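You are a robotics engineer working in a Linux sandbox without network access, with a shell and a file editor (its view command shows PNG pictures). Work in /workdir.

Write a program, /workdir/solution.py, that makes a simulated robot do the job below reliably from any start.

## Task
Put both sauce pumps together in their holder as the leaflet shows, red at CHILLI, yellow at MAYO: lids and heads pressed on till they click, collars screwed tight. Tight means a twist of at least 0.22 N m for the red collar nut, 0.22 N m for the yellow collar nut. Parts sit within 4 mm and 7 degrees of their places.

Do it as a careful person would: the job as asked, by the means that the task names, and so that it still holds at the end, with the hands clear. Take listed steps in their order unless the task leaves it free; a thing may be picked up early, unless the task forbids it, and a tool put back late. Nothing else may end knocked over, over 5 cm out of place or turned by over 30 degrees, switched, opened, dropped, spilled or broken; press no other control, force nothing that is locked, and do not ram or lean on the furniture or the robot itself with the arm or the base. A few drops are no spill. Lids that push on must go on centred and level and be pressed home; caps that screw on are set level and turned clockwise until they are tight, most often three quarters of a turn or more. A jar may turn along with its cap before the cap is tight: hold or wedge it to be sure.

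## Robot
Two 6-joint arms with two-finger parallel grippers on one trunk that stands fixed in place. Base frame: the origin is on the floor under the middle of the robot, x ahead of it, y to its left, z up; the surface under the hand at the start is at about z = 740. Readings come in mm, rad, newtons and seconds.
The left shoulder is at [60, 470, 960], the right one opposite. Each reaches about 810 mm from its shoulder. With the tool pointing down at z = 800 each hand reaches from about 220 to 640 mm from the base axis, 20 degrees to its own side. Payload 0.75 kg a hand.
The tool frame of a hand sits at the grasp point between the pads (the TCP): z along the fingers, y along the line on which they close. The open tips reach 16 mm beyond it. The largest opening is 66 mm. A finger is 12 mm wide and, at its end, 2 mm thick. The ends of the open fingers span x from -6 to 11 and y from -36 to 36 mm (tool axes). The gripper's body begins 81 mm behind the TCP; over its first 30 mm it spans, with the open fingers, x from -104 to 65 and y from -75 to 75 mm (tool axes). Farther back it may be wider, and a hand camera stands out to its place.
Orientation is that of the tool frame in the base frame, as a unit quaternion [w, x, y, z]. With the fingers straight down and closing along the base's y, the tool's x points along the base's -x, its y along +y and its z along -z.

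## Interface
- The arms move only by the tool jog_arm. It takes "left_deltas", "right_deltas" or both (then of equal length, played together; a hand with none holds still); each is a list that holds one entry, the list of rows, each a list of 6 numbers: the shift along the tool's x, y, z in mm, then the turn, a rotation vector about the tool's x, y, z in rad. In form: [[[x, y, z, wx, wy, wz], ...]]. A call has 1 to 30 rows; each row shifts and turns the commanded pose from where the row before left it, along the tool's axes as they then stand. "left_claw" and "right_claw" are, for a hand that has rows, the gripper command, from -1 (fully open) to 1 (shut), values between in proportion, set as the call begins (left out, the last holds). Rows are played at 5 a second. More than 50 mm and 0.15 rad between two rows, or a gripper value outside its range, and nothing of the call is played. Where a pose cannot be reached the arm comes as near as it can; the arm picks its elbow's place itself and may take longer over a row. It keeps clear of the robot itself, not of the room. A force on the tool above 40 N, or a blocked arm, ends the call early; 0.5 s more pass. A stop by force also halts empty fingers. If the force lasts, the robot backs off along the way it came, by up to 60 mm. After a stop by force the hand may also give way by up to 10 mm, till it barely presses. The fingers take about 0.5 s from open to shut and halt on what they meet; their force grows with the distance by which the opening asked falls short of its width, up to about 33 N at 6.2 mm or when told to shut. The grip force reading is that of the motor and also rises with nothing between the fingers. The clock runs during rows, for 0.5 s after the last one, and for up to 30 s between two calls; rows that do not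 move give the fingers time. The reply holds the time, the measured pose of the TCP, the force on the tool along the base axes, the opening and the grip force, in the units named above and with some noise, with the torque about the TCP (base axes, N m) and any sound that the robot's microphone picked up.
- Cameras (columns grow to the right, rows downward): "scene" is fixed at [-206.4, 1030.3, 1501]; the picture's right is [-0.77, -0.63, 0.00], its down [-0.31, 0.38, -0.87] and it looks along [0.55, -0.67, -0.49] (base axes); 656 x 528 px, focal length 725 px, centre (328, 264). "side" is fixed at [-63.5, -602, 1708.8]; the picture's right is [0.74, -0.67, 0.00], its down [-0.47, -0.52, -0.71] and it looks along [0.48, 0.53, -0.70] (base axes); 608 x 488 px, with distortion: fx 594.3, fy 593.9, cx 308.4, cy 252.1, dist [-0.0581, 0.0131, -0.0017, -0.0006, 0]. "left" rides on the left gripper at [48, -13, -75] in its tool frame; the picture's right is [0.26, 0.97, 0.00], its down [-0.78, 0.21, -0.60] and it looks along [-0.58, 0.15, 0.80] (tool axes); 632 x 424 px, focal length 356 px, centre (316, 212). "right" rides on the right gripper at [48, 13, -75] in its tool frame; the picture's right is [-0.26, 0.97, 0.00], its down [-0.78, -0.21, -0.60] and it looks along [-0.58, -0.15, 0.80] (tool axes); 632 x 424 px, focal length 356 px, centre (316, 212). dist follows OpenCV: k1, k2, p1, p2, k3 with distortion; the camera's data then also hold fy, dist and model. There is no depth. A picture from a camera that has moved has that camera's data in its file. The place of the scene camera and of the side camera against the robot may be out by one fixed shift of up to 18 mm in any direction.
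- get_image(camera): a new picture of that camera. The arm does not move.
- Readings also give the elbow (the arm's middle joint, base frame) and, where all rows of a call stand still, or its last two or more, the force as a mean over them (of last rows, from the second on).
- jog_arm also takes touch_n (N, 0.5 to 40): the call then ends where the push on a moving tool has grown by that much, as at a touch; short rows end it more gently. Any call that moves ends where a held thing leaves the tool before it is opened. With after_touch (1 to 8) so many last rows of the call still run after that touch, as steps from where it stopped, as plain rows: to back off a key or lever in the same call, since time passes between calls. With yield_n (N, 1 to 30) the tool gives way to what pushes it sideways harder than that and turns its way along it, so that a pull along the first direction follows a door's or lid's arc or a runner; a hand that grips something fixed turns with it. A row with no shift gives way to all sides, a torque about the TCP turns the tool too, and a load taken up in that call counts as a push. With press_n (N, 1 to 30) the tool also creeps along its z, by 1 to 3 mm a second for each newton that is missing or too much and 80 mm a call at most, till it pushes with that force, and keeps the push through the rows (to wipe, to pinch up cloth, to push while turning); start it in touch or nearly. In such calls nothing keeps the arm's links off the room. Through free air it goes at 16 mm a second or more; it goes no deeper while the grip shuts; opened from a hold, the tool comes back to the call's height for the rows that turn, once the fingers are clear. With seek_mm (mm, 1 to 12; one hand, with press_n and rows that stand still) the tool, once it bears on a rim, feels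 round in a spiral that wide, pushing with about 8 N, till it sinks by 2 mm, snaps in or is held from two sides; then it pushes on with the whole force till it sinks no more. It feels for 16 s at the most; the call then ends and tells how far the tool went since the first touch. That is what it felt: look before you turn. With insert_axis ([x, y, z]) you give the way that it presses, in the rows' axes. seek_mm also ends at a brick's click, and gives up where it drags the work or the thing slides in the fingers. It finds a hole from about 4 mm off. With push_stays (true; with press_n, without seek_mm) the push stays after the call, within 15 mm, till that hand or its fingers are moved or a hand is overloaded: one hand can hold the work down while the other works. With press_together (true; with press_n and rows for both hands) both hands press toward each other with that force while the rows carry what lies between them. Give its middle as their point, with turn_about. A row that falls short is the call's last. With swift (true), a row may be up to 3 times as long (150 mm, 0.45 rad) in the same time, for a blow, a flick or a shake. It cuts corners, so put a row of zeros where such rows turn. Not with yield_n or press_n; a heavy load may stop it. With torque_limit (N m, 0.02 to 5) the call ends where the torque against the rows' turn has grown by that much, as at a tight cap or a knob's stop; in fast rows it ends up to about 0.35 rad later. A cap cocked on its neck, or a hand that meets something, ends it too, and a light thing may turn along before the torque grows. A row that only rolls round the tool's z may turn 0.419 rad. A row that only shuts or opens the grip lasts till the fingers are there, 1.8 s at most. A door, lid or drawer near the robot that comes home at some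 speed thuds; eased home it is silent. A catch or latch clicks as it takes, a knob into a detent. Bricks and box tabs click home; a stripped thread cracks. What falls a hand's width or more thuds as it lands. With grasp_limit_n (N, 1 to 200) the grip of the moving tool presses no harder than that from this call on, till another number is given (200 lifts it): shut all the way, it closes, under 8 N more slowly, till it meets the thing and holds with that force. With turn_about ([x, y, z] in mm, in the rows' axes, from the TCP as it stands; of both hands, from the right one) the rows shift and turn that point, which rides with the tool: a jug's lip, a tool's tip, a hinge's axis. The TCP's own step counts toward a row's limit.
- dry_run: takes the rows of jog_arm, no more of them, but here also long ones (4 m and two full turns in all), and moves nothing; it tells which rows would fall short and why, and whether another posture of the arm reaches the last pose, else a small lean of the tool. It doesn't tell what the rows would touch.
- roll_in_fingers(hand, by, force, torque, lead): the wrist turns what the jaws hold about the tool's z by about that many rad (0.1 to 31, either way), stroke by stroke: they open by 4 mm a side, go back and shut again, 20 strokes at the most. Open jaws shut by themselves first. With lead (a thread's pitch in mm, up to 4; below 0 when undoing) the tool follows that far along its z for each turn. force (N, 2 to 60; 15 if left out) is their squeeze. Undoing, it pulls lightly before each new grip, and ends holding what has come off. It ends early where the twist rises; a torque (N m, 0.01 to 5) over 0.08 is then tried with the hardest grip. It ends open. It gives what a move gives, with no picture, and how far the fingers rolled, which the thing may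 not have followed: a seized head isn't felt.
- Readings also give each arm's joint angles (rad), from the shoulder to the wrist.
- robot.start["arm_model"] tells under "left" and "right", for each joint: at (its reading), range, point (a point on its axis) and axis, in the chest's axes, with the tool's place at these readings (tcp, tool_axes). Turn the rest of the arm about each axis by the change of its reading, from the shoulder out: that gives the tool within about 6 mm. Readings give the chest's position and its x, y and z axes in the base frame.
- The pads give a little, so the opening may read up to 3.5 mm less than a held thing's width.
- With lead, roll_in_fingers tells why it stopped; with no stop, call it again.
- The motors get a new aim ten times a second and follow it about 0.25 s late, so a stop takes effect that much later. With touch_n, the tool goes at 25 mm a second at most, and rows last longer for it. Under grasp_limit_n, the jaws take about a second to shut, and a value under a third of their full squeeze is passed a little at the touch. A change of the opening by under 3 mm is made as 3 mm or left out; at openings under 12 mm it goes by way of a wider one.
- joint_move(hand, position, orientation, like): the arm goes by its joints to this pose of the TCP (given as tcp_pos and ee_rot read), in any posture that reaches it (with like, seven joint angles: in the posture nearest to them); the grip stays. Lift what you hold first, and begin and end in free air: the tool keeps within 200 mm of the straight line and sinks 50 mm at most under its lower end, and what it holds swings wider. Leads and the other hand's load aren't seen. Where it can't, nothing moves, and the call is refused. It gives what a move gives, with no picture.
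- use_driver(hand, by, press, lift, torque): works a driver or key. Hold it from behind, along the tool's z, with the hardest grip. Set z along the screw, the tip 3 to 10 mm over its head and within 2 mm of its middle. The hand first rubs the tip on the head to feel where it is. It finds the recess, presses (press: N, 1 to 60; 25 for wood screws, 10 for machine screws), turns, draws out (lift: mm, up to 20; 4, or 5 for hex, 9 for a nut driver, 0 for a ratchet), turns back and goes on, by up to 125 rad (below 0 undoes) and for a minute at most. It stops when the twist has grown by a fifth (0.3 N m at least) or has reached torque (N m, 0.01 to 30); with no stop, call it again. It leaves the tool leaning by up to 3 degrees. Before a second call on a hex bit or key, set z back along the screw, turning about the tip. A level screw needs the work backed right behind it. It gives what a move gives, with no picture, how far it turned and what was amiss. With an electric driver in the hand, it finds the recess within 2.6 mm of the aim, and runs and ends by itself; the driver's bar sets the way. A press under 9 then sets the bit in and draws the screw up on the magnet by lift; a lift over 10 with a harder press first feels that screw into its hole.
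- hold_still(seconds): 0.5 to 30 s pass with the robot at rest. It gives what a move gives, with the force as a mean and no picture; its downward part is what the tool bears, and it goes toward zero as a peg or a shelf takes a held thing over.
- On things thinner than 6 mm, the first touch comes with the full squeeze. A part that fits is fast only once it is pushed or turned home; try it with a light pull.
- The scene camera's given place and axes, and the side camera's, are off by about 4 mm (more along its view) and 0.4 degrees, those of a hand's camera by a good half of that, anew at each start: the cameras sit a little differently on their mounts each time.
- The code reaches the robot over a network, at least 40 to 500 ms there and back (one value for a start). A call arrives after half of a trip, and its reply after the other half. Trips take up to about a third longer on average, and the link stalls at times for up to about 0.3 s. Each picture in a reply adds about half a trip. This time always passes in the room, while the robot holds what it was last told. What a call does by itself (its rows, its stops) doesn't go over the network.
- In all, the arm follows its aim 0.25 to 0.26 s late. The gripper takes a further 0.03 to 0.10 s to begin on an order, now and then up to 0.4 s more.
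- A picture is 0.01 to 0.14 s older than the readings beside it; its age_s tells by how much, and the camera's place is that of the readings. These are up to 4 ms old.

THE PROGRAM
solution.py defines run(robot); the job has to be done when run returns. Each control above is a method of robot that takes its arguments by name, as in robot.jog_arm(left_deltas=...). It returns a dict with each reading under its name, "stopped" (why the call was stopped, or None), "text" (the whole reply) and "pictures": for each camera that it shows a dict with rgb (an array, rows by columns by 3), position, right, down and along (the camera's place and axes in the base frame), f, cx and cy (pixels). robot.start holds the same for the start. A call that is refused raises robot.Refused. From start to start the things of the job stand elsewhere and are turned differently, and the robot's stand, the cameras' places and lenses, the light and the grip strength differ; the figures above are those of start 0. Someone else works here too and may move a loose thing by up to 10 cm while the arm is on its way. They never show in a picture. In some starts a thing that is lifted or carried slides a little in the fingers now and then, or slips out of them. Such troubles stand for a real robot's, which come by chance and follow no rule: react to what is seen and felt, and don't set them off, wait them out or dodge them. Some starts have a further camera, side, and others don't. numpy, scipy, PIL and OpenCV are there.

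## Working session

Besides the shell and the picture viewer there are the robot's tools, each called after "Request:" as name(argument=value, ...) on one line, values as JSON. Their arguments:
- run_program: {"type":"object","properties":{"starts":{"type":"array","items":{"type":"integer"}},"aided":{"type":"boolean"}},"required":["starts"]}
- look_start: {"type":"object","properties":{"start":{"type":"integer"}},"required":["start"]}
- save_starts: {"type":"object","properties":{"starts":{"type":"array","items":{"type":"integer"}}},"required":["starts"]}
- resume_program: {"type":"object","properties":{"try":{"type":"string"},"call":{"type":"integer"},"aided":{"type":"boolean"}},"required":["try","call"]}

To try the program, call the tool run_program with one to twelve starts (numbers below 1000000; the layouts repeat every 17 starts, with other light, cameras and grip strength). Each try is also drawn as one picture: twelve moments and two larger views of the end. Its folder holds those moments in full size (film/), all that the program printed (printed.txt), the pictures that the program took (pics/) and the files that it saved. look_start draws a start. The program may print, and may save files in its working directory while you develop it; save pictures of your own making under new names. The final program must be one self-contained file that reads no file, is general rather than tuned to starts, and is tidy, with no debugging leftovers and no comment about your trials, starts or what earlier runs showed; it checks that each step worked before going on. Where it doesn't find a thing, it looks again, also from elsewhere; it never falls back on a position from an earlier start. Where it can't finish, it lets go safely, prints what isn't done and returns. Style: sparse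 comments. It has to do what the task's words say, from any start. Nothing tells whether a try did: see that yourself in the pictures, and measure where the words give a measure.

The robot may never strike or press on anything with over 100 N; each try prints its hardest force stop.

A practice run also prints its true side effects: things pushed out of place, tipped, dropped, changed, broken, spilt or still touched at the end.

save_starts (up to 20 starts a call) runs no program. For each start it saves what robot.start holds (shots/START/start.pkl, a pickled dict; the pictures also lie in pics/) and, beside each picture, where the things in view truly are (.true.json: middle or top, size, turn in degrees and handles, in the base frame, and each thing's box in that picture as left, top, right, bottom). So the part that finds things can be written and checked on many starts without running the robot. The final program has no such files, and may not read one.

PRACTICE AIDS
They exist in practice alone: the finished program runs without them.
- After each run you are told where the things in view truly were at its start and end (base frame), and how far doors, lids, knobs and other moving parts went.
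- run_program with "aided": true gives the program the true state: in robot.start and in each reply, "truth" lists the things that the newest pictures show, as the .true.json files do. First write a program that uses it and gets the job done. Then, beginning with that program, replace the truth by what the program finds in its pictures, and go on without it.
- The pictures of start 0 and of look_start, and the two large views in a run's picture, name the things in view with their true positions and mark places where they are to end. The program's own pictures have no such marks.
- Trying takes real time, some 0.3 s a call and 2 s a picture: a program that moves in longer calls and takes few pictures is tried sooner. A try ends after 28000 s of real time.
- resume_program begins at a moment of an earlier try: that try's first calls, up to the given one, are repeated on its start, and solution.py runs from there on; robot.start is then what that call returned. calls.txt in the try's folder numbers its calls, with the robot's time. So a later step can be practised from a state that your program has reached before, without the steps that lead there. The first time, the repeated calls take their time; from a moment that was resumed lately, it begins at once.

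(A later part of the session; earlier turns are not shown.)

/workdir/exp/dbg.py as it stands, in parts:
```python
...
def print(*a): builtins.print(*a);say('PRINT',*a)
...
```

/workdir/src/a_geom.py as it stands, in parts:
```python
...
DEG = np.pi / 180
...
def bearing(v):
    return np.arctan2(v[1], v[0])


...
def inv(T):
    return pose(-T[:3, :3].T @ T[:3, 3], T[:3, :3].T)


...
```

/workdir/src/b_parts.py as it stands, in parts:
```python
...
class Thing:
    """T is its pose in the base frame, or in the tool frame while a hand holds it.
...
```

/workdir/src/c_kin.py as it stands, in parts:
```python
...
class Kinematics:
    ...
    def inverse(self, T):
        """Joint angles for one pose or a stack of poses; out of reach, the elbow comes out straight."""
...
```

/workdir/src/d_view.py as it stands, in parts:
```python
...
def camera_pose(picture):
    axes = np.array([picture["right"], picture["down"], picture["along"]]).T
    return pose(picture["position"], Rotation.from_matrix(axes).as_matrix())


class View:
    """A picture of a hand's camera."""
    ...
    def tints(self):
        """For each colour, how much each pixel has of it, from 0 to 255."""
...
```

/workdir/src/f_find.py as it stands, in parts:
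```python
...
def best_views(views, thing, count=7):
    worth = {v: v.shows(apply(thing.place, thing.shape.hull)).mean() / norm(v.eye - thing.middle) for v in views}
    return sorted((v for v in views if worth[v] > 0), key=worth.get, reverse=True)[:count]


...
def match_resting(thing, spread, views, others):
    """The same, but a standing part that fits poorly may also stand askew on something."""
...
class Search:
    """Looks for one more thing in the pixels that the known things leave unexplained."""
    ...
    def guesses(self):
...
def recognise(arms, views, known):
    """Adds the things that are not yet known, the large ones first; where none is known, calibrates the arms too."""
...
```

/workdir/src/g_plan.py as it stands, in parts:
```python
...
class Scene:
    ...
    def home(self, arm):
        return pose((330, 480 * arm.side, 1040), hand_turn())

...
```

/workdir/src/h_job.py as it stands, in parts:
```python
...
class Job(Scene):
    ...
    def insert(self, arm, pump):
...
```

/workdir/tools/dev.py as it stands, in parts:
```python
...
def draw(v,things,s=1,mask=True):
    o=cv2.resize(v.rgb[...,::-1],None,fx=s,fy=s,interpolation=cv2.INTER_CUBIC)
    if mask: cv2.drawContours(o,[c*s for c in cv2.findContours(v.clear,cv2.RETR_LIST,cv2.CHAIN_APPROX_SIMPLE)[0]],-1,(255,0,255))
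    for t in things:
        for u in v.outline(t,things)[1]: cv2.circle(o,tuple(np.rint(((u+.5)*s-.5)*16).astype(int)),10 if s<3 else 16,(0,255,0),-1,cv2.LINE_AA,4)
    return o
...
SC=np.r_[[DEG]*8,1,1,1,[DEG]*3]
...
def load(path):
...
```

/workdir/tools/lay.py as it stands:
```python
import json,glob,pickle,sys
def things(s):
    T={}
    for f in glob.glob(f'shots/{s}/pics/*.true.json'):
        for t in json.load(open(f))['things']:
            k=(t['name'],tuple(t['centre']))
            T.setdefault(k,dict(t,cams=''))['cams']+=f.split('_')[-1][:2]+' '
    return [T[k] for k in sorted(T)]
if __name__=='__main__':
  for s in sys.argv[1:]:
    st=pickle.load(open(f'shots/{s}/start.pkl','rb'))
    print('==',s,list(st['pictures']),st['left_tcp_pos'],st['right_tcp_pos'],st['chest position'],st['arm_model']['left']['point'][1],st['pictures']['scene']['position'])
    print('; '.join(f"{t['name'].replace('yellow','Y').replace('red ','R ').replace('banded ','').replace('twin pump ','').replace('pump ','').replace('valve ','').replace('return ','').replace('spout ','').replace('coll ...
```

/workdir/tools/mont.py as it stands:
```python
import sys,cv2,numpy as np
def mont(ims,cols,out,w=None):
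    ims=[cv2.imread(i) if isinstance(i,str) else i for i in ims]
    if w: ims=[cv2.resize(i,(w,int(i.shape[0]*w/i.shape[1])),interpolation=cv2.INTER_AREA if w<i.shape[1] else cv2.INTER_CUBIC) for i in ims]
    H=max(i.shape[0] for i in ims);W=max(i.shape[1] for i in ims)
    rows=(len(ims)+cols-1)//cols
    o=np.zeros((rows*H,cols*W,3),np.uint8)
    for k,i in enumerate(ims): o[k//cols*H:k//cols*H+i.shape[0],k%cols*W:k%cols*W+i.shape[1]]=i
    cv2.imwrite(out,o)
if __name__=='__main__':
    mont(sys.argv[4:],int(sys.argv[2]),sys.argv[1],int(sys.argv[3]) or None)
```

View /workdir/view/305.png

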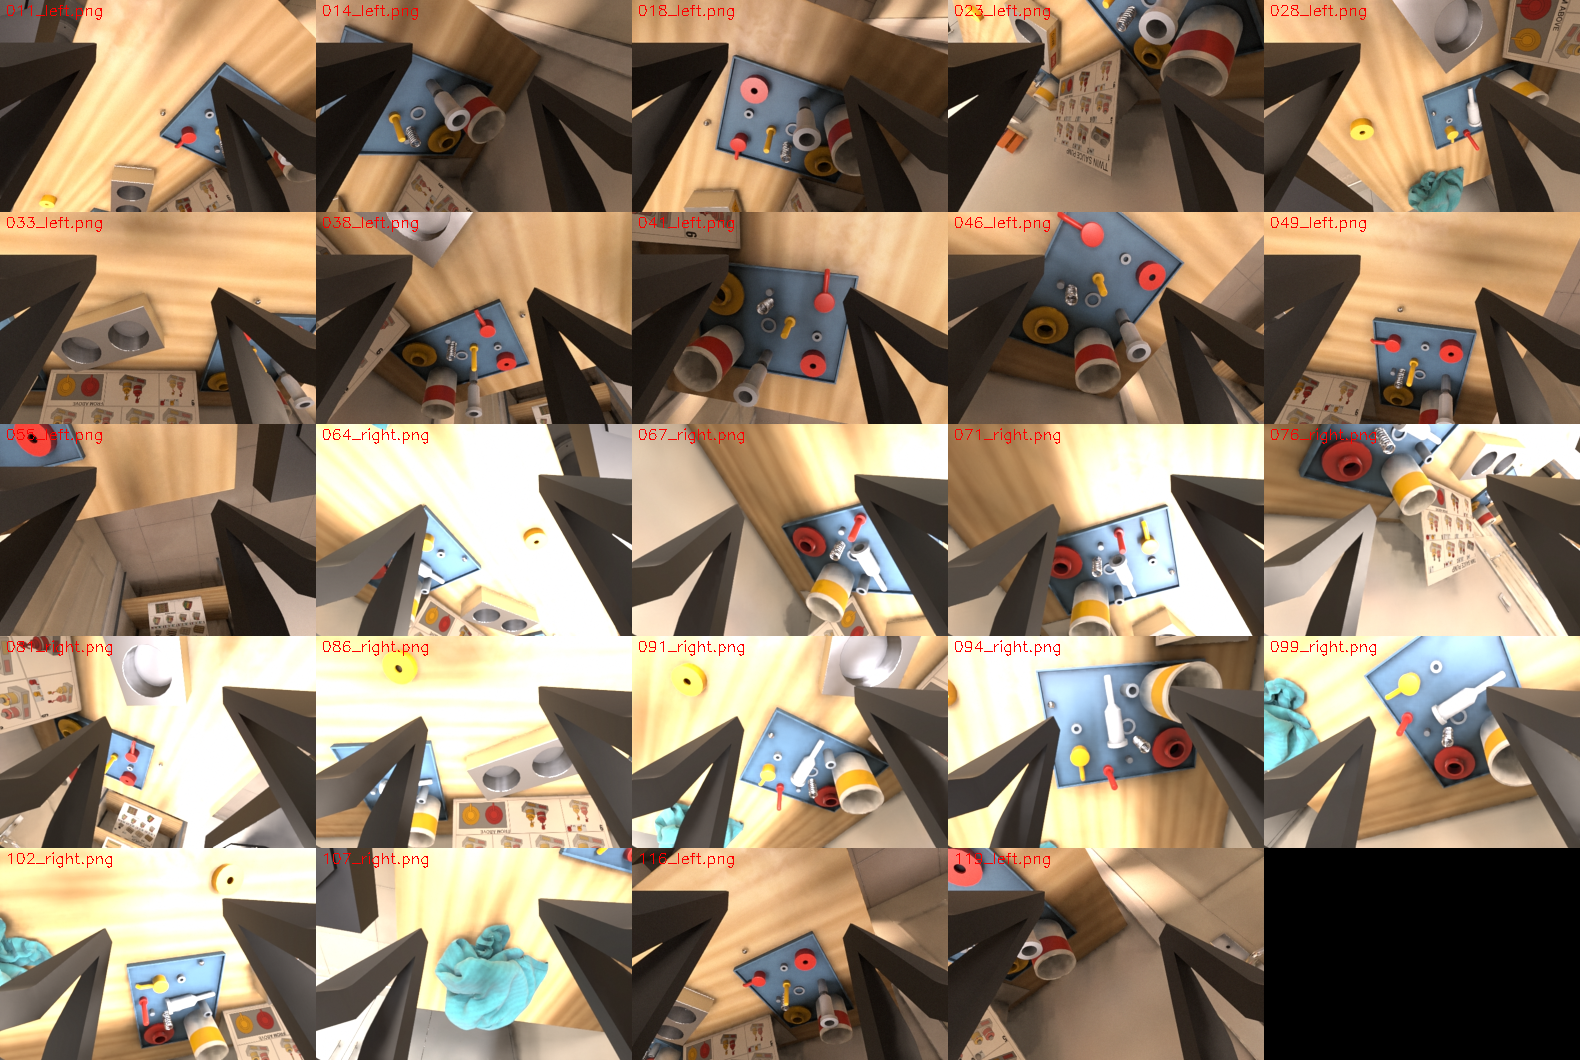

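```bash
cd /workdir; cat src/c_kin.py src/e_arm.py
```

```text
# ---------------------------------------------------------------- arm and hand model

UPPER_ARM, FOREARM, HAND = np.array([59.55, 0, 300]), 300.0, 199.8
JOINT_LOW = np.array([-160, -60, 27, -158, 12, -158]) * DEG
JOINT_HIGH = np.array([160, 67, 160, 158, 122, 158]) * DEG
OPEN, PADS = 66.0, np.array([3.5, 0, 10])
# Sections of a finger: z, its x range, and its inner and outer y beyond half the opening.
FINGER = np.array([(16.5, 0, 8.5, 0, 1.5), (0, -8, 11, 1.4, 8.5), (-20, -17, 15, 3.1, 17), (-33, -23, 19, 4.2, 22),
                   (-41, -26, 27, 4.9, 24.5), (-50, -30, 29.5, 5.7, 26.5), (-59, -26, 25, 6.5, 27), (-75, -22, 19, 6.5, 27)])
HAND_BODY = [Box((-25, -76, -102), (18, 76, -74)), Box((18, -36, -125), (68, 36, -70)),
             Box((-112, -25, -138), (-35, 25, -92)), Box((-40, -32, -230), (30, 32, -100))]
SHAPES["hand"] = Shape(*HAND_BODY, Box((-30, -60, -75), (30, 60, -20)), Box((-17, -45, -20), (15, 45, 17)))
SHAPES["fist"] = Shape(*HAND_BODY, Box((-30, -27, -75), (30, 27, -20)), Box((-17, -17, -20), (15, 17, 0)), Box((-8, -9, 0), (11, 9, 17)))
SHAPES["forearm"] = Shape(tube(0, 45, -30, FOREARM))
SHAPES["trunk"] = Shape(Box((-500, -700, 0), (180, 700, 840)))


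def finger_sections(width, side):
    return np.array([[(x, side * (width / 2 + y), z) for x in (x0, x1) for y in (y0, y1)] for z, x0, x1, y0, y1 in FINGER])


def hand_shape(width):
    pieces = [np.concatenate(pair) for side in (-1, 1) for pair in itertools.pairwise(finger_sections(width, side))]
    return Shape(*HAND_BODY, *[Box(P.min(0), P.max(0)) for P in pieces])


class Kinematics:
    """One arm. errors: six joint offsets, two sags under the hand's weight, six for the camera's mount.

    drift is what is left of the hand's error at the place where it is fitting a part.
    """

    SPREAD = np.r_[np.array([1, 0.5, 0.5, 3, 3, 3, 0.2, 0.2]) * DEG, [1.5] * 3, [0.2 * DEG] * 3]

    def __init__(self, shoulder):
        self.shoulder = np.asarray(shoulder, float)
        self.errors, self.drift, self.q = np.zeros(14), np.zeros(3), np.zeros(6)

    @property
    def tool(self):
        return self.true_tool(self.q)

    def links(self, q):
        upper = rot(q[0] * Z) @ rot(q[1] * Y)
        fore = upper @ rot(q[2] * Y)
        elbow = self.shoulder + upper @ UPPER_ARM
        return elbow, elbow + FOREARM * fore[:, 2], fore @ rot(q[3] * Z) @ rot(q[4] * Y) @ rot(q[5] * Z)

    def forward(self, q):
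        _, wrist, R = self.links(q)
        return pose(wrist + HAND * R[:, 2], R)

    def inverse(self, T):
        """Joint angles for one pose or a stack of poses; out of reach, the elbow comes out straight."""
        x, y, z = np.moveaxis(T[..., :3, 3] - HAND * T[..., :3, 2] - self.shoulder, -1, 0)
        upper, crook = norm(UPPER_ARM), np.arctan2(UPPER_ARM[0], UPPER_ARM[2])
        bend = np.arccos(np.clip((x * x + y * y + z * z - upper ** 2 - FOREARM ** 2) / (2 * upper * FOREARM), -1, 1))
        rise = np.arctan2(np.hypot(x, y), z) - np.arctan2(FOREARM * np.sin(bend), upper + FOREARM * np.cos(bend))
        yaw, pitch = np.arctan2(y, x), np.asarray(rise + bend)[..., None]
        side = heading(yaw + np.pi / 2)
        along = heading(yaw) * np.sin(pitch) + Z * np.cos(pitch)
        M = np.stack([np.cross(side, along), side, along], -2) @ T[..., :3, :3]
        return np.stack([yaw, rise - crook, bend + crook, np.arctan2(M[..., 1, 2], M[..., 0, 2]),
                         np.arccos(np.clip(M[..., 2, 2], -1, 1)), np.arctan2(M[..., 2, 1], -M[..., 2, 0])], -1)

    def strain(self, T):
        """A cost for coming near the joints' limits, infinite beyond them."""
        q = self.inverse(T) - self.errors[:6]
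        margin = np.minimum(q - JOINT_LOW, JOINT_HIGH - q) / DEG
        return np.where(margin > 0, np.exp(-np.abs(margin) / [8, 3, 12, 8, 8, 8]), np.inf) @ [1, 1, 2.5, 1, 1, 1]

    def joint_errors(self, q, errors=None):
        errors = self.errors if errors is None else errors
        elbow, wrist, R = self.links(q)
        weight = np.cross(Z, R[:, 2])
        loads = weight @ unit(wrist - elbow), weight @ R @ rot(-q[5] * Z)[:, 1]
        return errors[:6] + np.r_[0, 0, 0, errors[6:8] * loads, 0]

    def true_tool(self, q, errors=None):
        return shifted(self.forward(q + self.joint_errors(q, errors)), self.drift)

    def true_camera(self, q, mount, errors=None):
        errors = self.errors if errors is None else errors
        return self.true_tool(q, errors) @ nudged(mount, errors[8:])

    def jacobian(self, q):
        T = self.forward(q)
        return np.array([offset(self.forward(q + 1e-4 * d), T) for d in np.eye(6)]).T / 1e-4


# ---------------------------------------------------------------- moving an arm

class Trouble(Exception):
    """A step did not work out."""


class Lost(Trouble):
    """A part has gone from the fingers, or from sight."""


def blend(a, b, share):
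    return nudged(a, share * offset(b, a))


class Arm(Kinematics):
    """The joints are soft and stick, so each is aimed past its goal by a lead that depends on its load and direction."""

    SAG = np.array([0, 2.4, 1.35, 3, 2.25, 0]) * DEG / 1000
    PLAY = np.array([0.27, 0.1, 0.5, 0.2, 0.15, 0.3]) * DEG
    STIFFNESS = np.array([205, 205, 220, 35, 35, 35]) * 1000.0
    ROW_STEP = np.repeat([0.1, 0.001], 3)

    def __init__(self, robot, name):
        start = robot.start
        model = start["arm_model"][name]
        super().__init__(np.round(start["chest position"]) + model["point"][1])
        self.robot, self.name, self.other, self.held = robot, name, None, None
        self.side = np.sign(self.shoulder[1])
        self.signs = np.where([1, 0, 0, 1, 0, 1], np.sign(model["axis"][0][2]), 1)
        self.cast = np.zeros(2)
        self.trim, self.way, self.stuck = np.zeros((3, 6))
        self.read(start)
        self.aim, self.claim, self.clicked = self.forward(self.q), [], False
        self.mount = inv(self.aim) @ camera_pose(start["pictures"][name])

    def read(self, reply):
        q = np.delete(reply[self.name + "_joint angles"], 2) * self.signs
        J = self.jacobian(q)[:3]
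        miss = reply[self.name + "_tcp_pos"] - self.forward(q)[:3, 3]
        self.q = q + J.T @ np.linalg.solve(J @ J.T + 300 ** 2 * np.eye(3), miss)
        self.width = reply[self.name + "_gripper_width"]
        self.force, self.torque = np.array(reply[self.name + "_force"]), np.array(reply[self.name + "_torque"])

    def call(self, control, **arguments):
        try:
            reply = getattr(self.robot, control)(**arguments)
        except self.robot.Refused as refusal:
            raise Trouble(refusal) from refusal
        for arm in (self, self.other):
            if arm.name + "_tcp_pos" in reply:
                arm.read(reply)
        self.clicked |= bool(re.search("heard:.*(snap|click)", reply["text"]))
        return reply

    def look(self):
        self.wait()
        return View(self.robot.get_image(camera=self.name)["pictures"][self.name], self)

    def joints_for(self, T):
        q = self.inverse(shifted(T, -self.drift))
        return q - self.joint_errors(q)

    def lead(self, q, way=0, push=0 * Z):
        levers = self.jacobian(q)[:3]
        play = self.PLAY + [0, 0.54, 0, 0, 0, 0] * np.abs(self.SAG * levers[2])
        return self.SAG * levers[2] + push @ levers / self.STIFFNESS + way * play

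    def resync(self):
        """Sets the aim anew where the arm stands; rows are counted from the aim."""
        q = self.q + self.lead(self.q)
        self.aim, self.trim, self.way, aim = self.forward(self.q), np.zeros(6), np.zeros(6), self.forward(q)
        self.call("joint_move", hand=self.name, position=aim[:3, 3].tolist(), like=np.insert(q * self.signs, 2, 0).tolist(),
                  orientation=np.roll(Rotation.from_matrix(aim[:3, :3]).as_quat(), 1).tolist())
        self.aim = aim

    def play(self, aims, width=None, **options):
        """Sends the joints to these aims in turn."""
        rows = []
        for aim in map(self.forward, np.clip(aims, JOINT_LOW - 1.5 * DEG, JOINT_HIGH + 2.5 * DEG)):
            start, step = self.aim, offset(aim, self.aim)
            count = int(max(norm(step[:3]) / 49, norm(step[3:]) / 0.145)) + 1
            for k in range(count):
                row = offset(inv(self.aim) @ blend(start, aim, (k + 1) / count), pose())
                row = np.rint(row / self.ROW_STEP) * self.ROW_STEP
                rows.append(row.tolist())
                self.aim = self.aim @ nudged(pose(), row)
        if width is not None:
            options[self.name + "_claw"] = float(np.clip(1 - 2 * width / OPEN, -1, 1))
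        for k in range(0, len(rows), 30):
            deltas = {self.name + "_deltas": [rows[k:k + 30]]}
            if len(rows) > 8 and "every row is in reach" not in self.robot.dry_run(**deltas)["text"]:
                self.halt(Trouble(f"the {self.name} arm cannot go that way"))
            reply = self.call("jog_arm", **deltas, **options)
            if self.held and self.width < 0.6 * self.held.grip.width:
                self.halt(Lost(f"the {self.let_go()} slipped out of the fingers"))
            if reply["stopped"] or "out of reach" in reply["text"]:
                self.halt(Trouble(reply["stopped"] or f"the {self.name} arm fell short"))

    def halt(self, trouble):
        self.resync()
        raise trouble

    def wait(self, rows=1, **options):
        self.play([self.inverse(self.aim)] * rows, **options)

    def follow(self, path, push=0 * Z, **options):
        aims, last = [], self.q
        for q in map(self.joints_for, path):
            self.way = np.where(np.abs(q - last) > 0.08 * DEG, np.sign(q - last), self.way)
            self.trim *= np.exp(-norm(q - last) / 0.3)
            aims.append(q + self.trim + self.lead(q, self.way, push))
            last = q
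        self.play(aims, **options)

    def move(self, *goals, pace=30, **options):
        """Goes in straight lines through the goals, easing in and out."""
        stops = [self.tool, *goals]
        marks = np.cumsum([0] + [separation(a, b) + 1e-3 for a, b in itertools.pairwise(stops)])
        count = int(marks[-1] / pace) + 2
        speed = np.minimum(np.minimum(np.arange(count) + 1, count - np.arange(count)), 3)
        at = np.interp(np.cumsum(speed) / speed.sum() * marks[-1], marks, np.arange(len(stops)))[:-1]
        self.follow([blend(stops[int(s)], stops[int(s) + 1], s % 1) for s in at] + stops[-1:], **options)

    def sweep(self, start, goal):
        """The poses on the way when all joints turn evenly."""
        a, b = self.inverse(start), self.inverse(goal)
        return np.array([self.forward(q) for q in np.linspace(a, b, int(np.abs(b - a) @ [25, 25, 15, 10, 10, 6]) + 2)])

    def miss(self, goal, point):
        return np.r_[apply(goal, point) - apply(self.tool, point), offset(goal, self.tool)[3:]]

    def motion(self, point):
        """How a point of the tool moves and turns with each joint."""
        J = self.jacobian(self.q)
        J[:3] += np.cross(J[3:].T, self.tool[:3, :3] @ point).T
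        return J

    def correct(self, goal, point, depth_weight):
        """One small step toward the goal, by the joints that need not turn back for it."""
        weights = np.r_[1, 1, depth_weight, [0.8 / DEG] * 3]
        J, wanted = self.motion(point) * weights[:, None], self.miss(goal, point) * weights
        play, choices = self.lead(self.q, 1) - self.lead(self.q), []
        leeway = 1.3 * play + 0.3 * DEG
        for used in grid(*[(0, 1)] * 6):
            A = J * used
            dq = np.linalg.solve(A.T @ A + (0.3 / DEG) ** 2 * np.eye(6), A.T @ wanted)
            turning, spent = used * (dq * self.way <= 0), self.stuck * np.sign(dq) * self.trim > 0.95 * leeway
            choices.append((norm(A @ (dq * ~spent) - wanted) ** 2 + 0.02 * used.sum() + turning @ (0.25 * play * norm(J.T)) ** 2, dq, used))
        _, dq, used = min(choices, key=lambda c: c[0])
        way, before = np.where(used, np.sign(dq), self.way), self.q
        aim = self.inverse(self.aim) + 0.8 * dq + 0.6 * (way - self.way) * play
        aim += used * (way == self.way) * self.stuck * way * 0.3 * play
        expected = self.q + dq + self.lead(self.q, way)
        aim = np.where(used, np.clip(aim, expected - leeway, expected + leeway), aim)
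        self.play([aim])
        self.way, self.stuck = way, used * ((self.q - before) * way < 0.25 * np.abs(dq))
        self.trim = np.clip(aim - self.q - self.lead(self.q, way), -leeway, leeway)

    def settle(self, goal, point=16 * Z, across=0.9, depth=1.5, tries=5):
        self.stuck = np.zeros(6)
        for _ in range(tries):
            miss = self.miss(goal, point)
            if norm(miss[:2]) < across and abs(miss[2]) < depth and norm(miss[3:]) < (0.7 + across) * DEG:
                break
            if norm(miss[:3]) > 15 or norm(self.force) > 24:
                raise Trouble(f"the {self.name} arm does not get to its goal")
            self.correct(goal, point, across / depth)

    def raised(self, T, point, height):
        """The pose in which the shoulder alone has lifted a point of the tool by this much."""
        out = heading(self.inverse(T)[0])
        return turned(T, rot(np.cross(out, Z) * height / ((apply(T, point) - self.shoulder) @ out)), self.shoulder)

    def dip(self, point, level, give=6):
        """Lowers a point by the shoulder alone, so that the other joints stay as they are; returns the height that is left."""
        shoulder, lag = np.eye(6)[1], 0
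        aim = self.inverse(self.aim) + shoulder * (self.lead(self.q, 1) - self.lead(self.q, self.way))
        lever = (apply(self.tool, point) - self.shoulder) @ heading(self.q[0])
        height = asked = apply(self.tool, point)[2] - level
        self.way = np.where(shoulder, 1, self.way)
        while height > 1 and lag < give - 0.5:
            step = min(height, give - lag) if lag > 0 else height
            aims = np.linspace(aim, aim + shoulder * step / lever, int(step / 3) + 2)
            self.play(aims[1:])
            aim, asked, height = aims[-1], asked - step, apply(self.tool, point)[2] - level
            lag = height - asked
        return height

    def descend(self, goal, point, give=6):
        """Lowers the tool till it is at the goal or lags behind its aim by give; returns the height that is left."""
        height = -self.miss(goal, point)[2]
        lag = 0
        while height > 0.8 and lag < give:
            level = max(height - 12, min(height - lag - 2, 0))
            self.follow([shifted(goal, h * Z) for h in np.linspace(height - lag, level, int((height - lag - level) / 3) + 2)[1:]])
            height = -self.miss(goal, point)[2]
            lag = max(height - level, 0)
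        return height

    def wiggle(self, T, point):
        """Twists and circles a part that has caught on an edge; lifting it would take the light jar along."""
        path = np.array([shifted(turned(T, rot(11 * DEG * np.sin(t) * Z), apply(T, point)), 3 * np.sin(t / 2) * heading(2 * t) - t / 2 * Z)
                         for t in np.linspace(0, 2 * np.pi, 27)])
        self.follow([T, *path[np.isfinite(self.strain(path))]])

    def bear_down(self, force):
        """Pushes down harder and harder, pausing after each step."""
        start = self.tool
        for push in [*range(6, force, 3)] + [force] * 3:
            if self.force[2] < 32:
                self.follow([shifted(start, (self.tool - start)[2, 3] * Z)], -push * Z)
                yield push

    def lean(self, T, push):
        """Brings the force on what the hand rests on, at this pose, to the given one."""
        q = self.joints_for(T)
        self.way, self.trim = np.sign((push @ self.jacobian(q)[:3]).round(-1)), np.zeros(6)
        self.play(np.linspace(self.inverse(self.aim), q + self.lead(q, self.way, push), 7)[1:])

    def twists(self, path, push=0 * Z):
        """The torque about the vertical between the pads, at each pose of a path."""
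        for goal in path:
            self.follow([goal] * 3, push)
            yield (self.torque + np.cross(self.force, self.tool[:3, :3] @ PADS) / 1000)[2]

    def let_go(self):
        part, self.held = self.held, None
        part.T, part.hand = part.place, None
        return part


def hand_turn(yaw=0.0, lean=0.0, toward=0.0):
    """Fingers down, turned by yaw, then leant so that they point toward a bearing."""
    return rot(lean * heading(toward - np.pi / 2)) @ rot(yaw * Z) @ np.diag([-1.0, 1, -1])
```

```bash
cd /workdir; sed -n 330,600p src/h_job.py; cat tools/det2.py; nproc
```

```text
        else:
            raise Trouble(f"the {part} sticks on its way down")
        if part.kind in ("lid", "head"):
            self.press(arm, part, 21)
        if part.kind in DROPPED_IN and height < -1:
            arm.settle(goal, part.T[:3, 3], across=2, depth=1.2, tries=3)
        self.open_and_rise(arm, part.grip._replace(opening=18) if part.kind == "ball" else part.grip)

    def check_bore(self, arm, part, pump):
        """Whether a ball or a spring is seen down in the barrel; a hand's shadow may hide it."""
        views = []
        for distance, arm in itertools.product((130, 170, 110), (arm, arm.other)):
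            self.park(arm.other)
            views = self.look_at(arm, pump.mouth("barrel"), distance, 85 * DEG, views, pump.in_sight())
            self.track(pump, views[-1:], part, SEATED / 100)
            if views and gleams(part.kind, pump.parts["barrel"], views[-1]):
                return True
        return False

    def check_seat(self, arm, part, pump):
        """Whether the part is seen on the pump."""
        if part.kind in DROPPED_IN:
            part.T = pump.seat(part.kind)
        if part.kind in HIDDEN:
            return self.check_bore(arm, part, pump)
        views = self.look_at(arm, part.middle, 190, 65 * DEG, ignore=[part]) if part.kind == "head" else [arm.look()]
        for _ in range(3):
            views = self.look_at(arm.other, part.at(part.shape.high[2] - 10), 160 + part.shape.reach, 10 * DEG, views, [part, *pump.in_sight()])
            self.confirm(part, JUST_SET, views)
            find_spout(part, views, self.things)
            if self.track(pump, views, part, JUST_SET) > SEEN and part.tilt < (12 if part.kind == "head" else 6) * DEG:
                return True
        return False

    def touch(self, plan):
        arm, above = plan.arm, shifted(plan.T, 8 * Z)
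        self.park(arm.other)
        self.park(arm)
        self.travel(arm, shifted(plan.T, 36 * Z), plan.width)
        arm.settle(shifted(plan.T, 36 * Z), across=1.5, depth=3, tries=3)
        arm.move(above, pace=10)
        arm.settle(above, across=1.2, depth=3)
        arm.descend(shifted(plan.T, -8 * Z), 16 * Z, give=3)

    def press_home(self, part):
        """Presses a lid with the open fingertips beside its neck, or a head with the shut ones, a little to its high side."""
        spot, width, force = part.at(12), 60, 27
        if part.kind == "head":
            spot, width, force = np.r_[part.at(-20)[:2], part.at(part.shape.high[2])[2]], 0, 21
        plan = cheapest([t for arm in self.arms for t in self.plan_touches(arm, spot, 0, width, range(0, 50, 8))])
        plan.arm.clicked = False
        self.touch(plan)
        self.press(plan.arm, part, force)
        plan.arm.move(shifted(plan.T, 45 * Z), pace=12)
        return plan.arm

    def begin(self, stroke, part):
        """Brings the open fingers round a seated part; returns the poses of the stroke, relative to where it is gripped."""
        arm, start = stroke.arm, shifted(stroke.T, -part.at(14))
        self.travel(arm, shifted(stroke.T, 50 * Z))
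        if not self.confirm(part, np.minimum(JUST_SET, STANDING) / [1, 1, 3, 3, 3, 30], [arm.look()]):
            raise Trouble(f"the {part} is no longer where it was")
        self.reach_round(arm, shifted(start, part.at(14)), stroke.grip)
        return turns_about(0 * Z, yaws(np.linspace(0, stroke.angle / DEG, int(abs(stroke.angle) / (3 * DEG)) + 2))) @ start

    def rewind(self, arm, path):
        arm.wait(3, width=OPEN)
        arm.move(*path[::-1], pace=30)
        arm.settle(path[0], across=1.5, tries=3)

    def screw(self, nut, pump, turns):
        stroke = cheapest([self.plan_stroke(arm, nut, -2 * np.pi * turns) for arm in self.arms])
        arm, sink = stroke.arm, PITCH * stroke.angle / (2 * np.pi) * Z
        self.park(arm.other)
        path = self.begin(stroke, nut)
        for count in range(int(np.ceil(2 * np.pi * turns / -stroke.angle))):
            if count:
                self.rewind(arm, shifted(path, nut.at(14)))
            self.shut(arm, stroke.grip)
            nut.fast = True
            down = shifted(path, nut.at(14) + np.linspace(0 * Z, sink, len(path)))
            arm.move(*down, pace=25, push=-3 * Z)
            arm.follow(down[-1:])
            nut.T = shifted(nut.T, max(sink[2], (pump.seat("nut") - nut.T)[2, 3]) * Z)
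        self.open_and_rise(arm, stroke.grip)
        return arm

    def tighten(self, nut, pump):
        """One hand bears on the lid and pushes against the turn; the other turns the nut till it feels the twist."""
        brace = self.plan_brace(nut, pump.parts["lid"], LAST_STROKE)
        arm, against = brace.arm.other, unit(np.cross(Z, brace.T[:3, 3] - nut.at(0)))
        self.touch(brace)
        brace.arm.lean(brace.arm.tool, -10 * Z)
        rest = brace.arm.tool
        stroke = cheapest([self.plan_stroke(arm, nut, LAST_STROKE, self.limbs(brace.arm))])
        path = shifted(self.begin(stroke, nut), nut.at(14))
        friction = list(arm.twists(path))
        for _ in range(6):
            self.rewind(arm, path)
            self.shut(arm, stroke.grip)
            brace.arm.lean(rest, 7.5 * against - 17 * Z)
            felt = [0, 0]
            for reading, idle in zip(arm.twists(path, -5 * Z), friction):
                felt.append(reading - idle)
                if np.mean(felt[-3:]) > TIGHT + 0.05:
                    break
            brace.arm.lean(rest, -10 * Z)
            twist = np.convolve(felt, np.ones(3) / 3).max()
            if twist > TIGHT:
                break
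        self.open_and_rise(arm, stroke.grip)
        self.park(arm)
        brace.arm.move(shifted(brace.T, 45 * Z), pace=8)
        return brace.arm, twist > TIGHT

    def aim_spout(self, head, angle):
        stroke = cheapest([self.plan_stroke(arm, head, angle) for arm in self.arms])
        self.park(stroke.arm.other)
        path = self.begin(stroke, head)
        self.shut(stroke.arm, stroke.grip)
        stroke.arm.move(*shifted(path, head.at(14)), pace=25)
        head.T = turned(head.T, rot(stroke.angle * Z), head.at(14))
        self.open_and_rise(stroke.arm, stroke.grip)
        return stroke.arm

    def fasten(self, arm, part, pump):
        """Brings a part home that has been set in place; returns False if it is not there after all."""
        tight, pressed = False, 0
        for _ in range(8):
            if not self.check_seat(arm, part, pump) and not part.fast:
                return False
            height, askew = offset(part.T, pump.seat(part.kind))[[2, 5]]
            if part.kind == "nut" and height > 1.5:
                arm, tight = self.screw(part, pump, min(height / PITCH, 3) + 0.2), False
            elif part.kind == "nut" and not tight:
                arm, tight = self.tighten(part, pump)
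            elif part.kind in ("lid", "head") and not part.fast and (pressed < 2 or height > 1.2):
                arm, pressed = self.press_home(part), pressed + 1
            elif part.kind == "head" and abs(askew) > 2.5 * DEG:
                arm = self.aim_spout(part, -askew)
            elif part.kind == "head" and part.tilt > 2.5 * (1 + 0.4 * pressed) * DEG:
                arm, pressed = self.press_home(part), pressed + 1
            else:
                return part.fast or height < 3.5
        raise Trouble(f"the {part} does not go home")

    def back_off(self):
        """Frees each hand from what it touches: the empty one first in a handover, else the upper one."""
        for arm in sorted(self.arms, key=lambda a: (self.handing_over and bool(a.held), -a.tool[2, 3])):
            arm.claim, arm.drift = [], 0 * Z
            with contextlib.suppress(Trouble):
                if not arm.held and 2 < arm.width < OPEN - 2:
                    arm.wait(3, width=arm.width + 12)
                for _ in range(5):
                    goal = shifted(arm.tool, 35 * Z) if arm.held else self.withdrawn(arm.tool, 35)
                    if self.clearance(arm, arm.tool, arm.width) < 12 and np.isfinite(arm.strain(goal)):
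                        arm.move(goal, pace=10)
        self.handing_over = False

    def guess_landing(self, part, pump):
        """A lost part is sought below where it was, else on the pump; for the latter, returns an arm to look with."""
        seat = shifted(pump.seat(part.kind), UNFASTENED.get(part.kind, 0) * Z)
        fall = part.foot - floor_height(part.middle[None], self.things)[0]
        if fall > 15 and norm((part.T - seat)[:2, 3]) > 6:
            part.T = shifted(part.T, -fall * Z)
            return None
        part.T = pose(seat[:3, 3], swing(part.axis, Z) @ part.T[:3, :3])
        return min(self.arms, key=lambda arm: norm(arm.tool[:3, 3] - part.middle))

    def bring(self, part, pump):
        """Sets the part in its place, taking a new grip on the way where that is needed; returns the arm that did it."""
        if part.hand and part.tries in (2, 4) and part.kind != "ball":
            part.tries += 1
            self.put_aside(part.hand)
        for set_downs in range(4):
            if part.hand is None:
                if self.failures or not part.sure:
                    self.locate(part)
                part.sure, part.tries = False, 0
                arm, grip, place = self.plan_transfer(part, pump, set_downs)
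                self.take(arm, part, grip)
                if place is not None:
                    self.set_down(arm, [place])
                    continue
            arm, part.tries = part.hand, part.tries + 1
            if not part.grip.stopgap:
                self.insert(arm, pump)
                return arm
            self.hand_over(arm)
        raise Trouble(f"no grip brings the {part} to its place")

    def take_stock(self):
        """Finds all things afresh, but for what has been built so far."""
        views, built = [], [t for t in self.things if t.setter]
        for arm in self.arms:
            arm.resync()
        for _ in range(2):
            views += self.survey()
            self.things = recognise(self.arms, views, built and [self.holder, *built])
            if len(self.things) == sum(map(len, STOCK)):
                break
        if not self.all("holder"):
            raise Trouble("the holder is nowhere to be seen")
        self.holder.T = self.all("holder")[0].T
        self.things, self.stale = [self.holder if t.kind == "holder" else t for t in self.things], False

    def pick(self, kind, pump):
        """The part for this pump; of two alike, the one on its side."""
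        colour, side = pump.colour if kind in COLOURED else "grey", pump.mouth("holder")[1] - self.holder.T[1, 3]
        parts = [t for t in self.all(kind) if t.colour == colour and t not in self.fitted()]
        if not parts:
            self.stale = True
            raise Trouble(f"no {kind} for the {pump.colour} pump is to be seen")
        return max(parts, key=lambda t: (bool(t.setter or t.hand), side * t.middle[1]))

    def fit_part(self, part, pump):
        try:
            part.setter = part.setter or self.bring(part, pump)
        except Lost:
            part.setter = self.guess_landing(part, pump)
            raise
        if not self.fasten(part.setter, part, pump):
            part.setter = None
            raise Trouble(f"the {part} does not sit in its place")
        pump.parts[part.kind] = part

    def install(self, kind, pump):
        for self.failures in range(12):
            try:
                if self.stale and not any(arm.held for arm in self.arms):
                    self.take_stock()
                if not self.holder.sure:
                    with self.following_holder():
                        self.locate(self.holder)
                return self.fit_part(self.pick(kind, pump), pump)
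            except Trouble as trouble:
                print(f"{trouble}; trying again")
                self.stale |= self.failures % 4 == 3
                self.back_off()
        raise Trouble(f"the {kind} of the {pump.colour} pump could not be fitted")

    def clear_hands(self):
        self.back_off()
        for arm in self.arms * 2:
            with contextlib.suppress(Trouble):
                if arm.held:
                    self.put_aside(arm)
                self.park(arm)

    def report(self):
        for pump in self.pumps:
            missing = ", ".join(kind for kind in SEATS if kind not in pump.parts)
            print(f"Not done on the {pump.colour} pump: {missing}." if missing else f"The {pump.colour} pump is assembled.")


def run(robot):
    job = Job(robot)
    try:
        for kind, pump in itertools.product(SEATS, job.pumps):
            job.install(kind, pump)
    except Trouble as trouble:
        print(f"Giving up: {trouble}.")
    finally:
        job.clear_hands()
    job.report()
import sys; sys.path.insert(0,'tools')
from dev import *
for s in sys.argv[1:]:
    arms,V=run_views(s,0,86) if 'start' in s else survey_views(int(s));n=int(s.split('start')[-1])%17
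    TR=[Thing(*t) for t in pickle.load(open(f'runs/scene{102+n}.pkl','rb'))[2]]
    K=recognise(arms,V,[])
    near=lambda t:min([x for x in TR if x.kind==t.kind and x.colour==t.colour],key=lambda x:norm(x.middle-t.middle))
    g=np.median([near(t).middle-t.middle for t in K],0);err=lambda t:norm(near(t).middle-t.middle-g)
    rec=[(t.kind,err(t),t.marks,[(err(f[1]),f[1].marks) for f in t.note if f[1]]) for t in K]
    H=[t for t in K if t.kind=='holder'];yaw=H and wrap(bearing(H[0].T[:3,0])-bearing(near(H[0]).T[:3,0]))/DEG
    print(s,len(K),np.round(yaw),' '.join(f"{k}{'!!'*int(e>13)}:{e:.0f}mm {m[0]:.2f}x{m[1]:.2f}" for k,e,m,_ in rec if e>13 or m[0]*m[1]<.2),flush=True)
    pickle.dump(rec,open(f'/tmp/rec_{s}.pkl','wb'))
2
```

```bash
cd /workdir; cat >> tools/dev.py <<'E'
def pic_views(run,lo=0,hi=22):
    """views of a clean run, rebuilt from the pictures' camera data"""
    import json
    d=f'runs/{run}/';st=pickle.load(open('shots/2/start.pkl','rb'))
    class Rb: start=st
    S=Job(Rb);A={a.name:a for a in S.arms};V=[]
    files=sorted((f for f in glob.glob(d+'pics/*.png') if '/000_' not in f),key=lambda f:int(f.split('/')[-1].split('_')[0]))
    for f in files[lo:hi]:
        a=A[f.split('_')[-1][:-4]];p=json.load(open(f[:-3]+'json'));p['rgb']=cv2.imread(f)[...,::-1].copy()
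        a.q=a.inverse(camera_pose(p)@inv(a.mount));a.other.q=a.other.inverse(S.home(a.other));a.width=a.other.width=66
        V.append(View(p,a));V[-1].n=f
    return S.arms,V
E
cat > /tmp/t305.py <<'E'
import sys; sys.path.insert(0,'tools')
from dev import *
arms,V=pic_views('054_start305')
t=time.time();K=recognise(arms,V,[]);print(time.time()-t)
print([a.cast for a in arms],[a.errors/SC for a in arms])
for t in K: print(t,t.middle)
ims=[]
for v in V:
    ims.append(cv2.resize(np.hstack([draw(v,K),cv2.cvtColor(v.tints['grey'],8)]),None,fx=.42,fy=.42,interpolation=cv2.INTER_AREA))
sel=[0,2,3,4,5,6,11,13,14,15,16,17]
ims=[ims[i] for i in sel]
cv2.imwrite('view/305.png',np.vstack([np.hstack(ims[i:i+3]) for i in range(0,len(ims),3)]))
S=Search(V,[t for t in K if t.kind in('tray','leaflet')],'holder','grey',rests)
for sc,T,sp in itertools.islice(S.guesses(),14):
    th=Thing('holder','grey',T);print(round(sc,2),T[:3,3],round(bearing(T[:3,0])/DEG),round(match_resting(th,sp,best_views(V,th),S.known),2),th.T[:3,3])
E
python3 /tmp/t305.py
```

```text
82.62164402008057
[array([ 0.05, -0.02]), array([-0.2 , -0.35])] [array([-0.32,  0.24, -0.48,  0.77,  0.66, -3.25, -0.07,  0.12, -3.21,  1.91,  2.26,  0.05,  0.06, -0.03]), array([-0.34, -0.19,  0.15,  0.86, -0.01,  2.23, -0.12,  0.03,  0.48, -3.61, -1.09, -0.06, -0.13,  0.07])]
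tray [613.72 379.65 763.  ]
red jar [709.62 434.64 803.52]
yellow jar [ 683.36 -264.31  805.99]
red lid [ 708.36 -382.04  765.09]
yellow lid [707.56 322.06 762.72]
red nut [513.74 449.12 759.64]
yellow nut [ 299.   -232.12  752.16]
red head [509.51 295.31 761.58]
yellow head [ 515.18 -389.57  763.71]
red plunger [ 568.89 -413.49  788.44]
yellow plunger [568.21 364.01 785.9 ]
barrel [614.15 449.99 812.08]
barrel [ 633.84 -429.42  748.71]
spring [614.18 333.46 771.93]
spring [ 636.47 -359.06  764.05]
ball [ 477.01 -269.43  756.18]
ball [425.13 328.35 746.99]
0.28 [ 416.95 -631.87  740.  ] 0 0.14 [ 411.85 -632.86  739.99]
0.27 [378.96 630.51 740.  ] 174 0.09 [377.37 634.17 740.01]
0.26 [ 401.01 -633.24  740.  ] 6 0.11 [ 405.28 -640.48  739.99]
0.25 [ 393.55 -643.91  740.  ] 18 0.13 [ 395.4  -648.4   740.01]
0.24 [394.37 627.84 740.  ] 162 0.1 [402.36 631.82 739.99]
0.24 [ 364.51 -652.96  740.  ] 84 0.15 [ 356.41 -651.64  739.99]
0.23 [362.74 629.16 740.  ] 168 0.1 [367.85 630.81 739.99]
0.23 [ 491.16 -324.74  740.  ] 78 0.14 [ 504.27 -335.16  740.02]
0.23 [ 385.01 -633.24  740.  ] 6 0.1 [ 382.21 -632.53  740.01]
0.23 [378.96 606.51 740.  ] 174 0.1 [377.38 607.61 739.99]
0.23 [ 376.57 -643.87  740.  ] 66 0.11 [ 380.97 -647.03  739.99]
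0.23 [370.37 619.84 740.  ] 162 0.09 [376.52 612.12 740.02]
0.23 [ 433.21 -634.59  740.  ] 12 0.12 [ 432.41 -640.67  739.99]
0.23 [695.36 196.77 740.  ] 60 0.15 [696.5  196.91 739.99]
```

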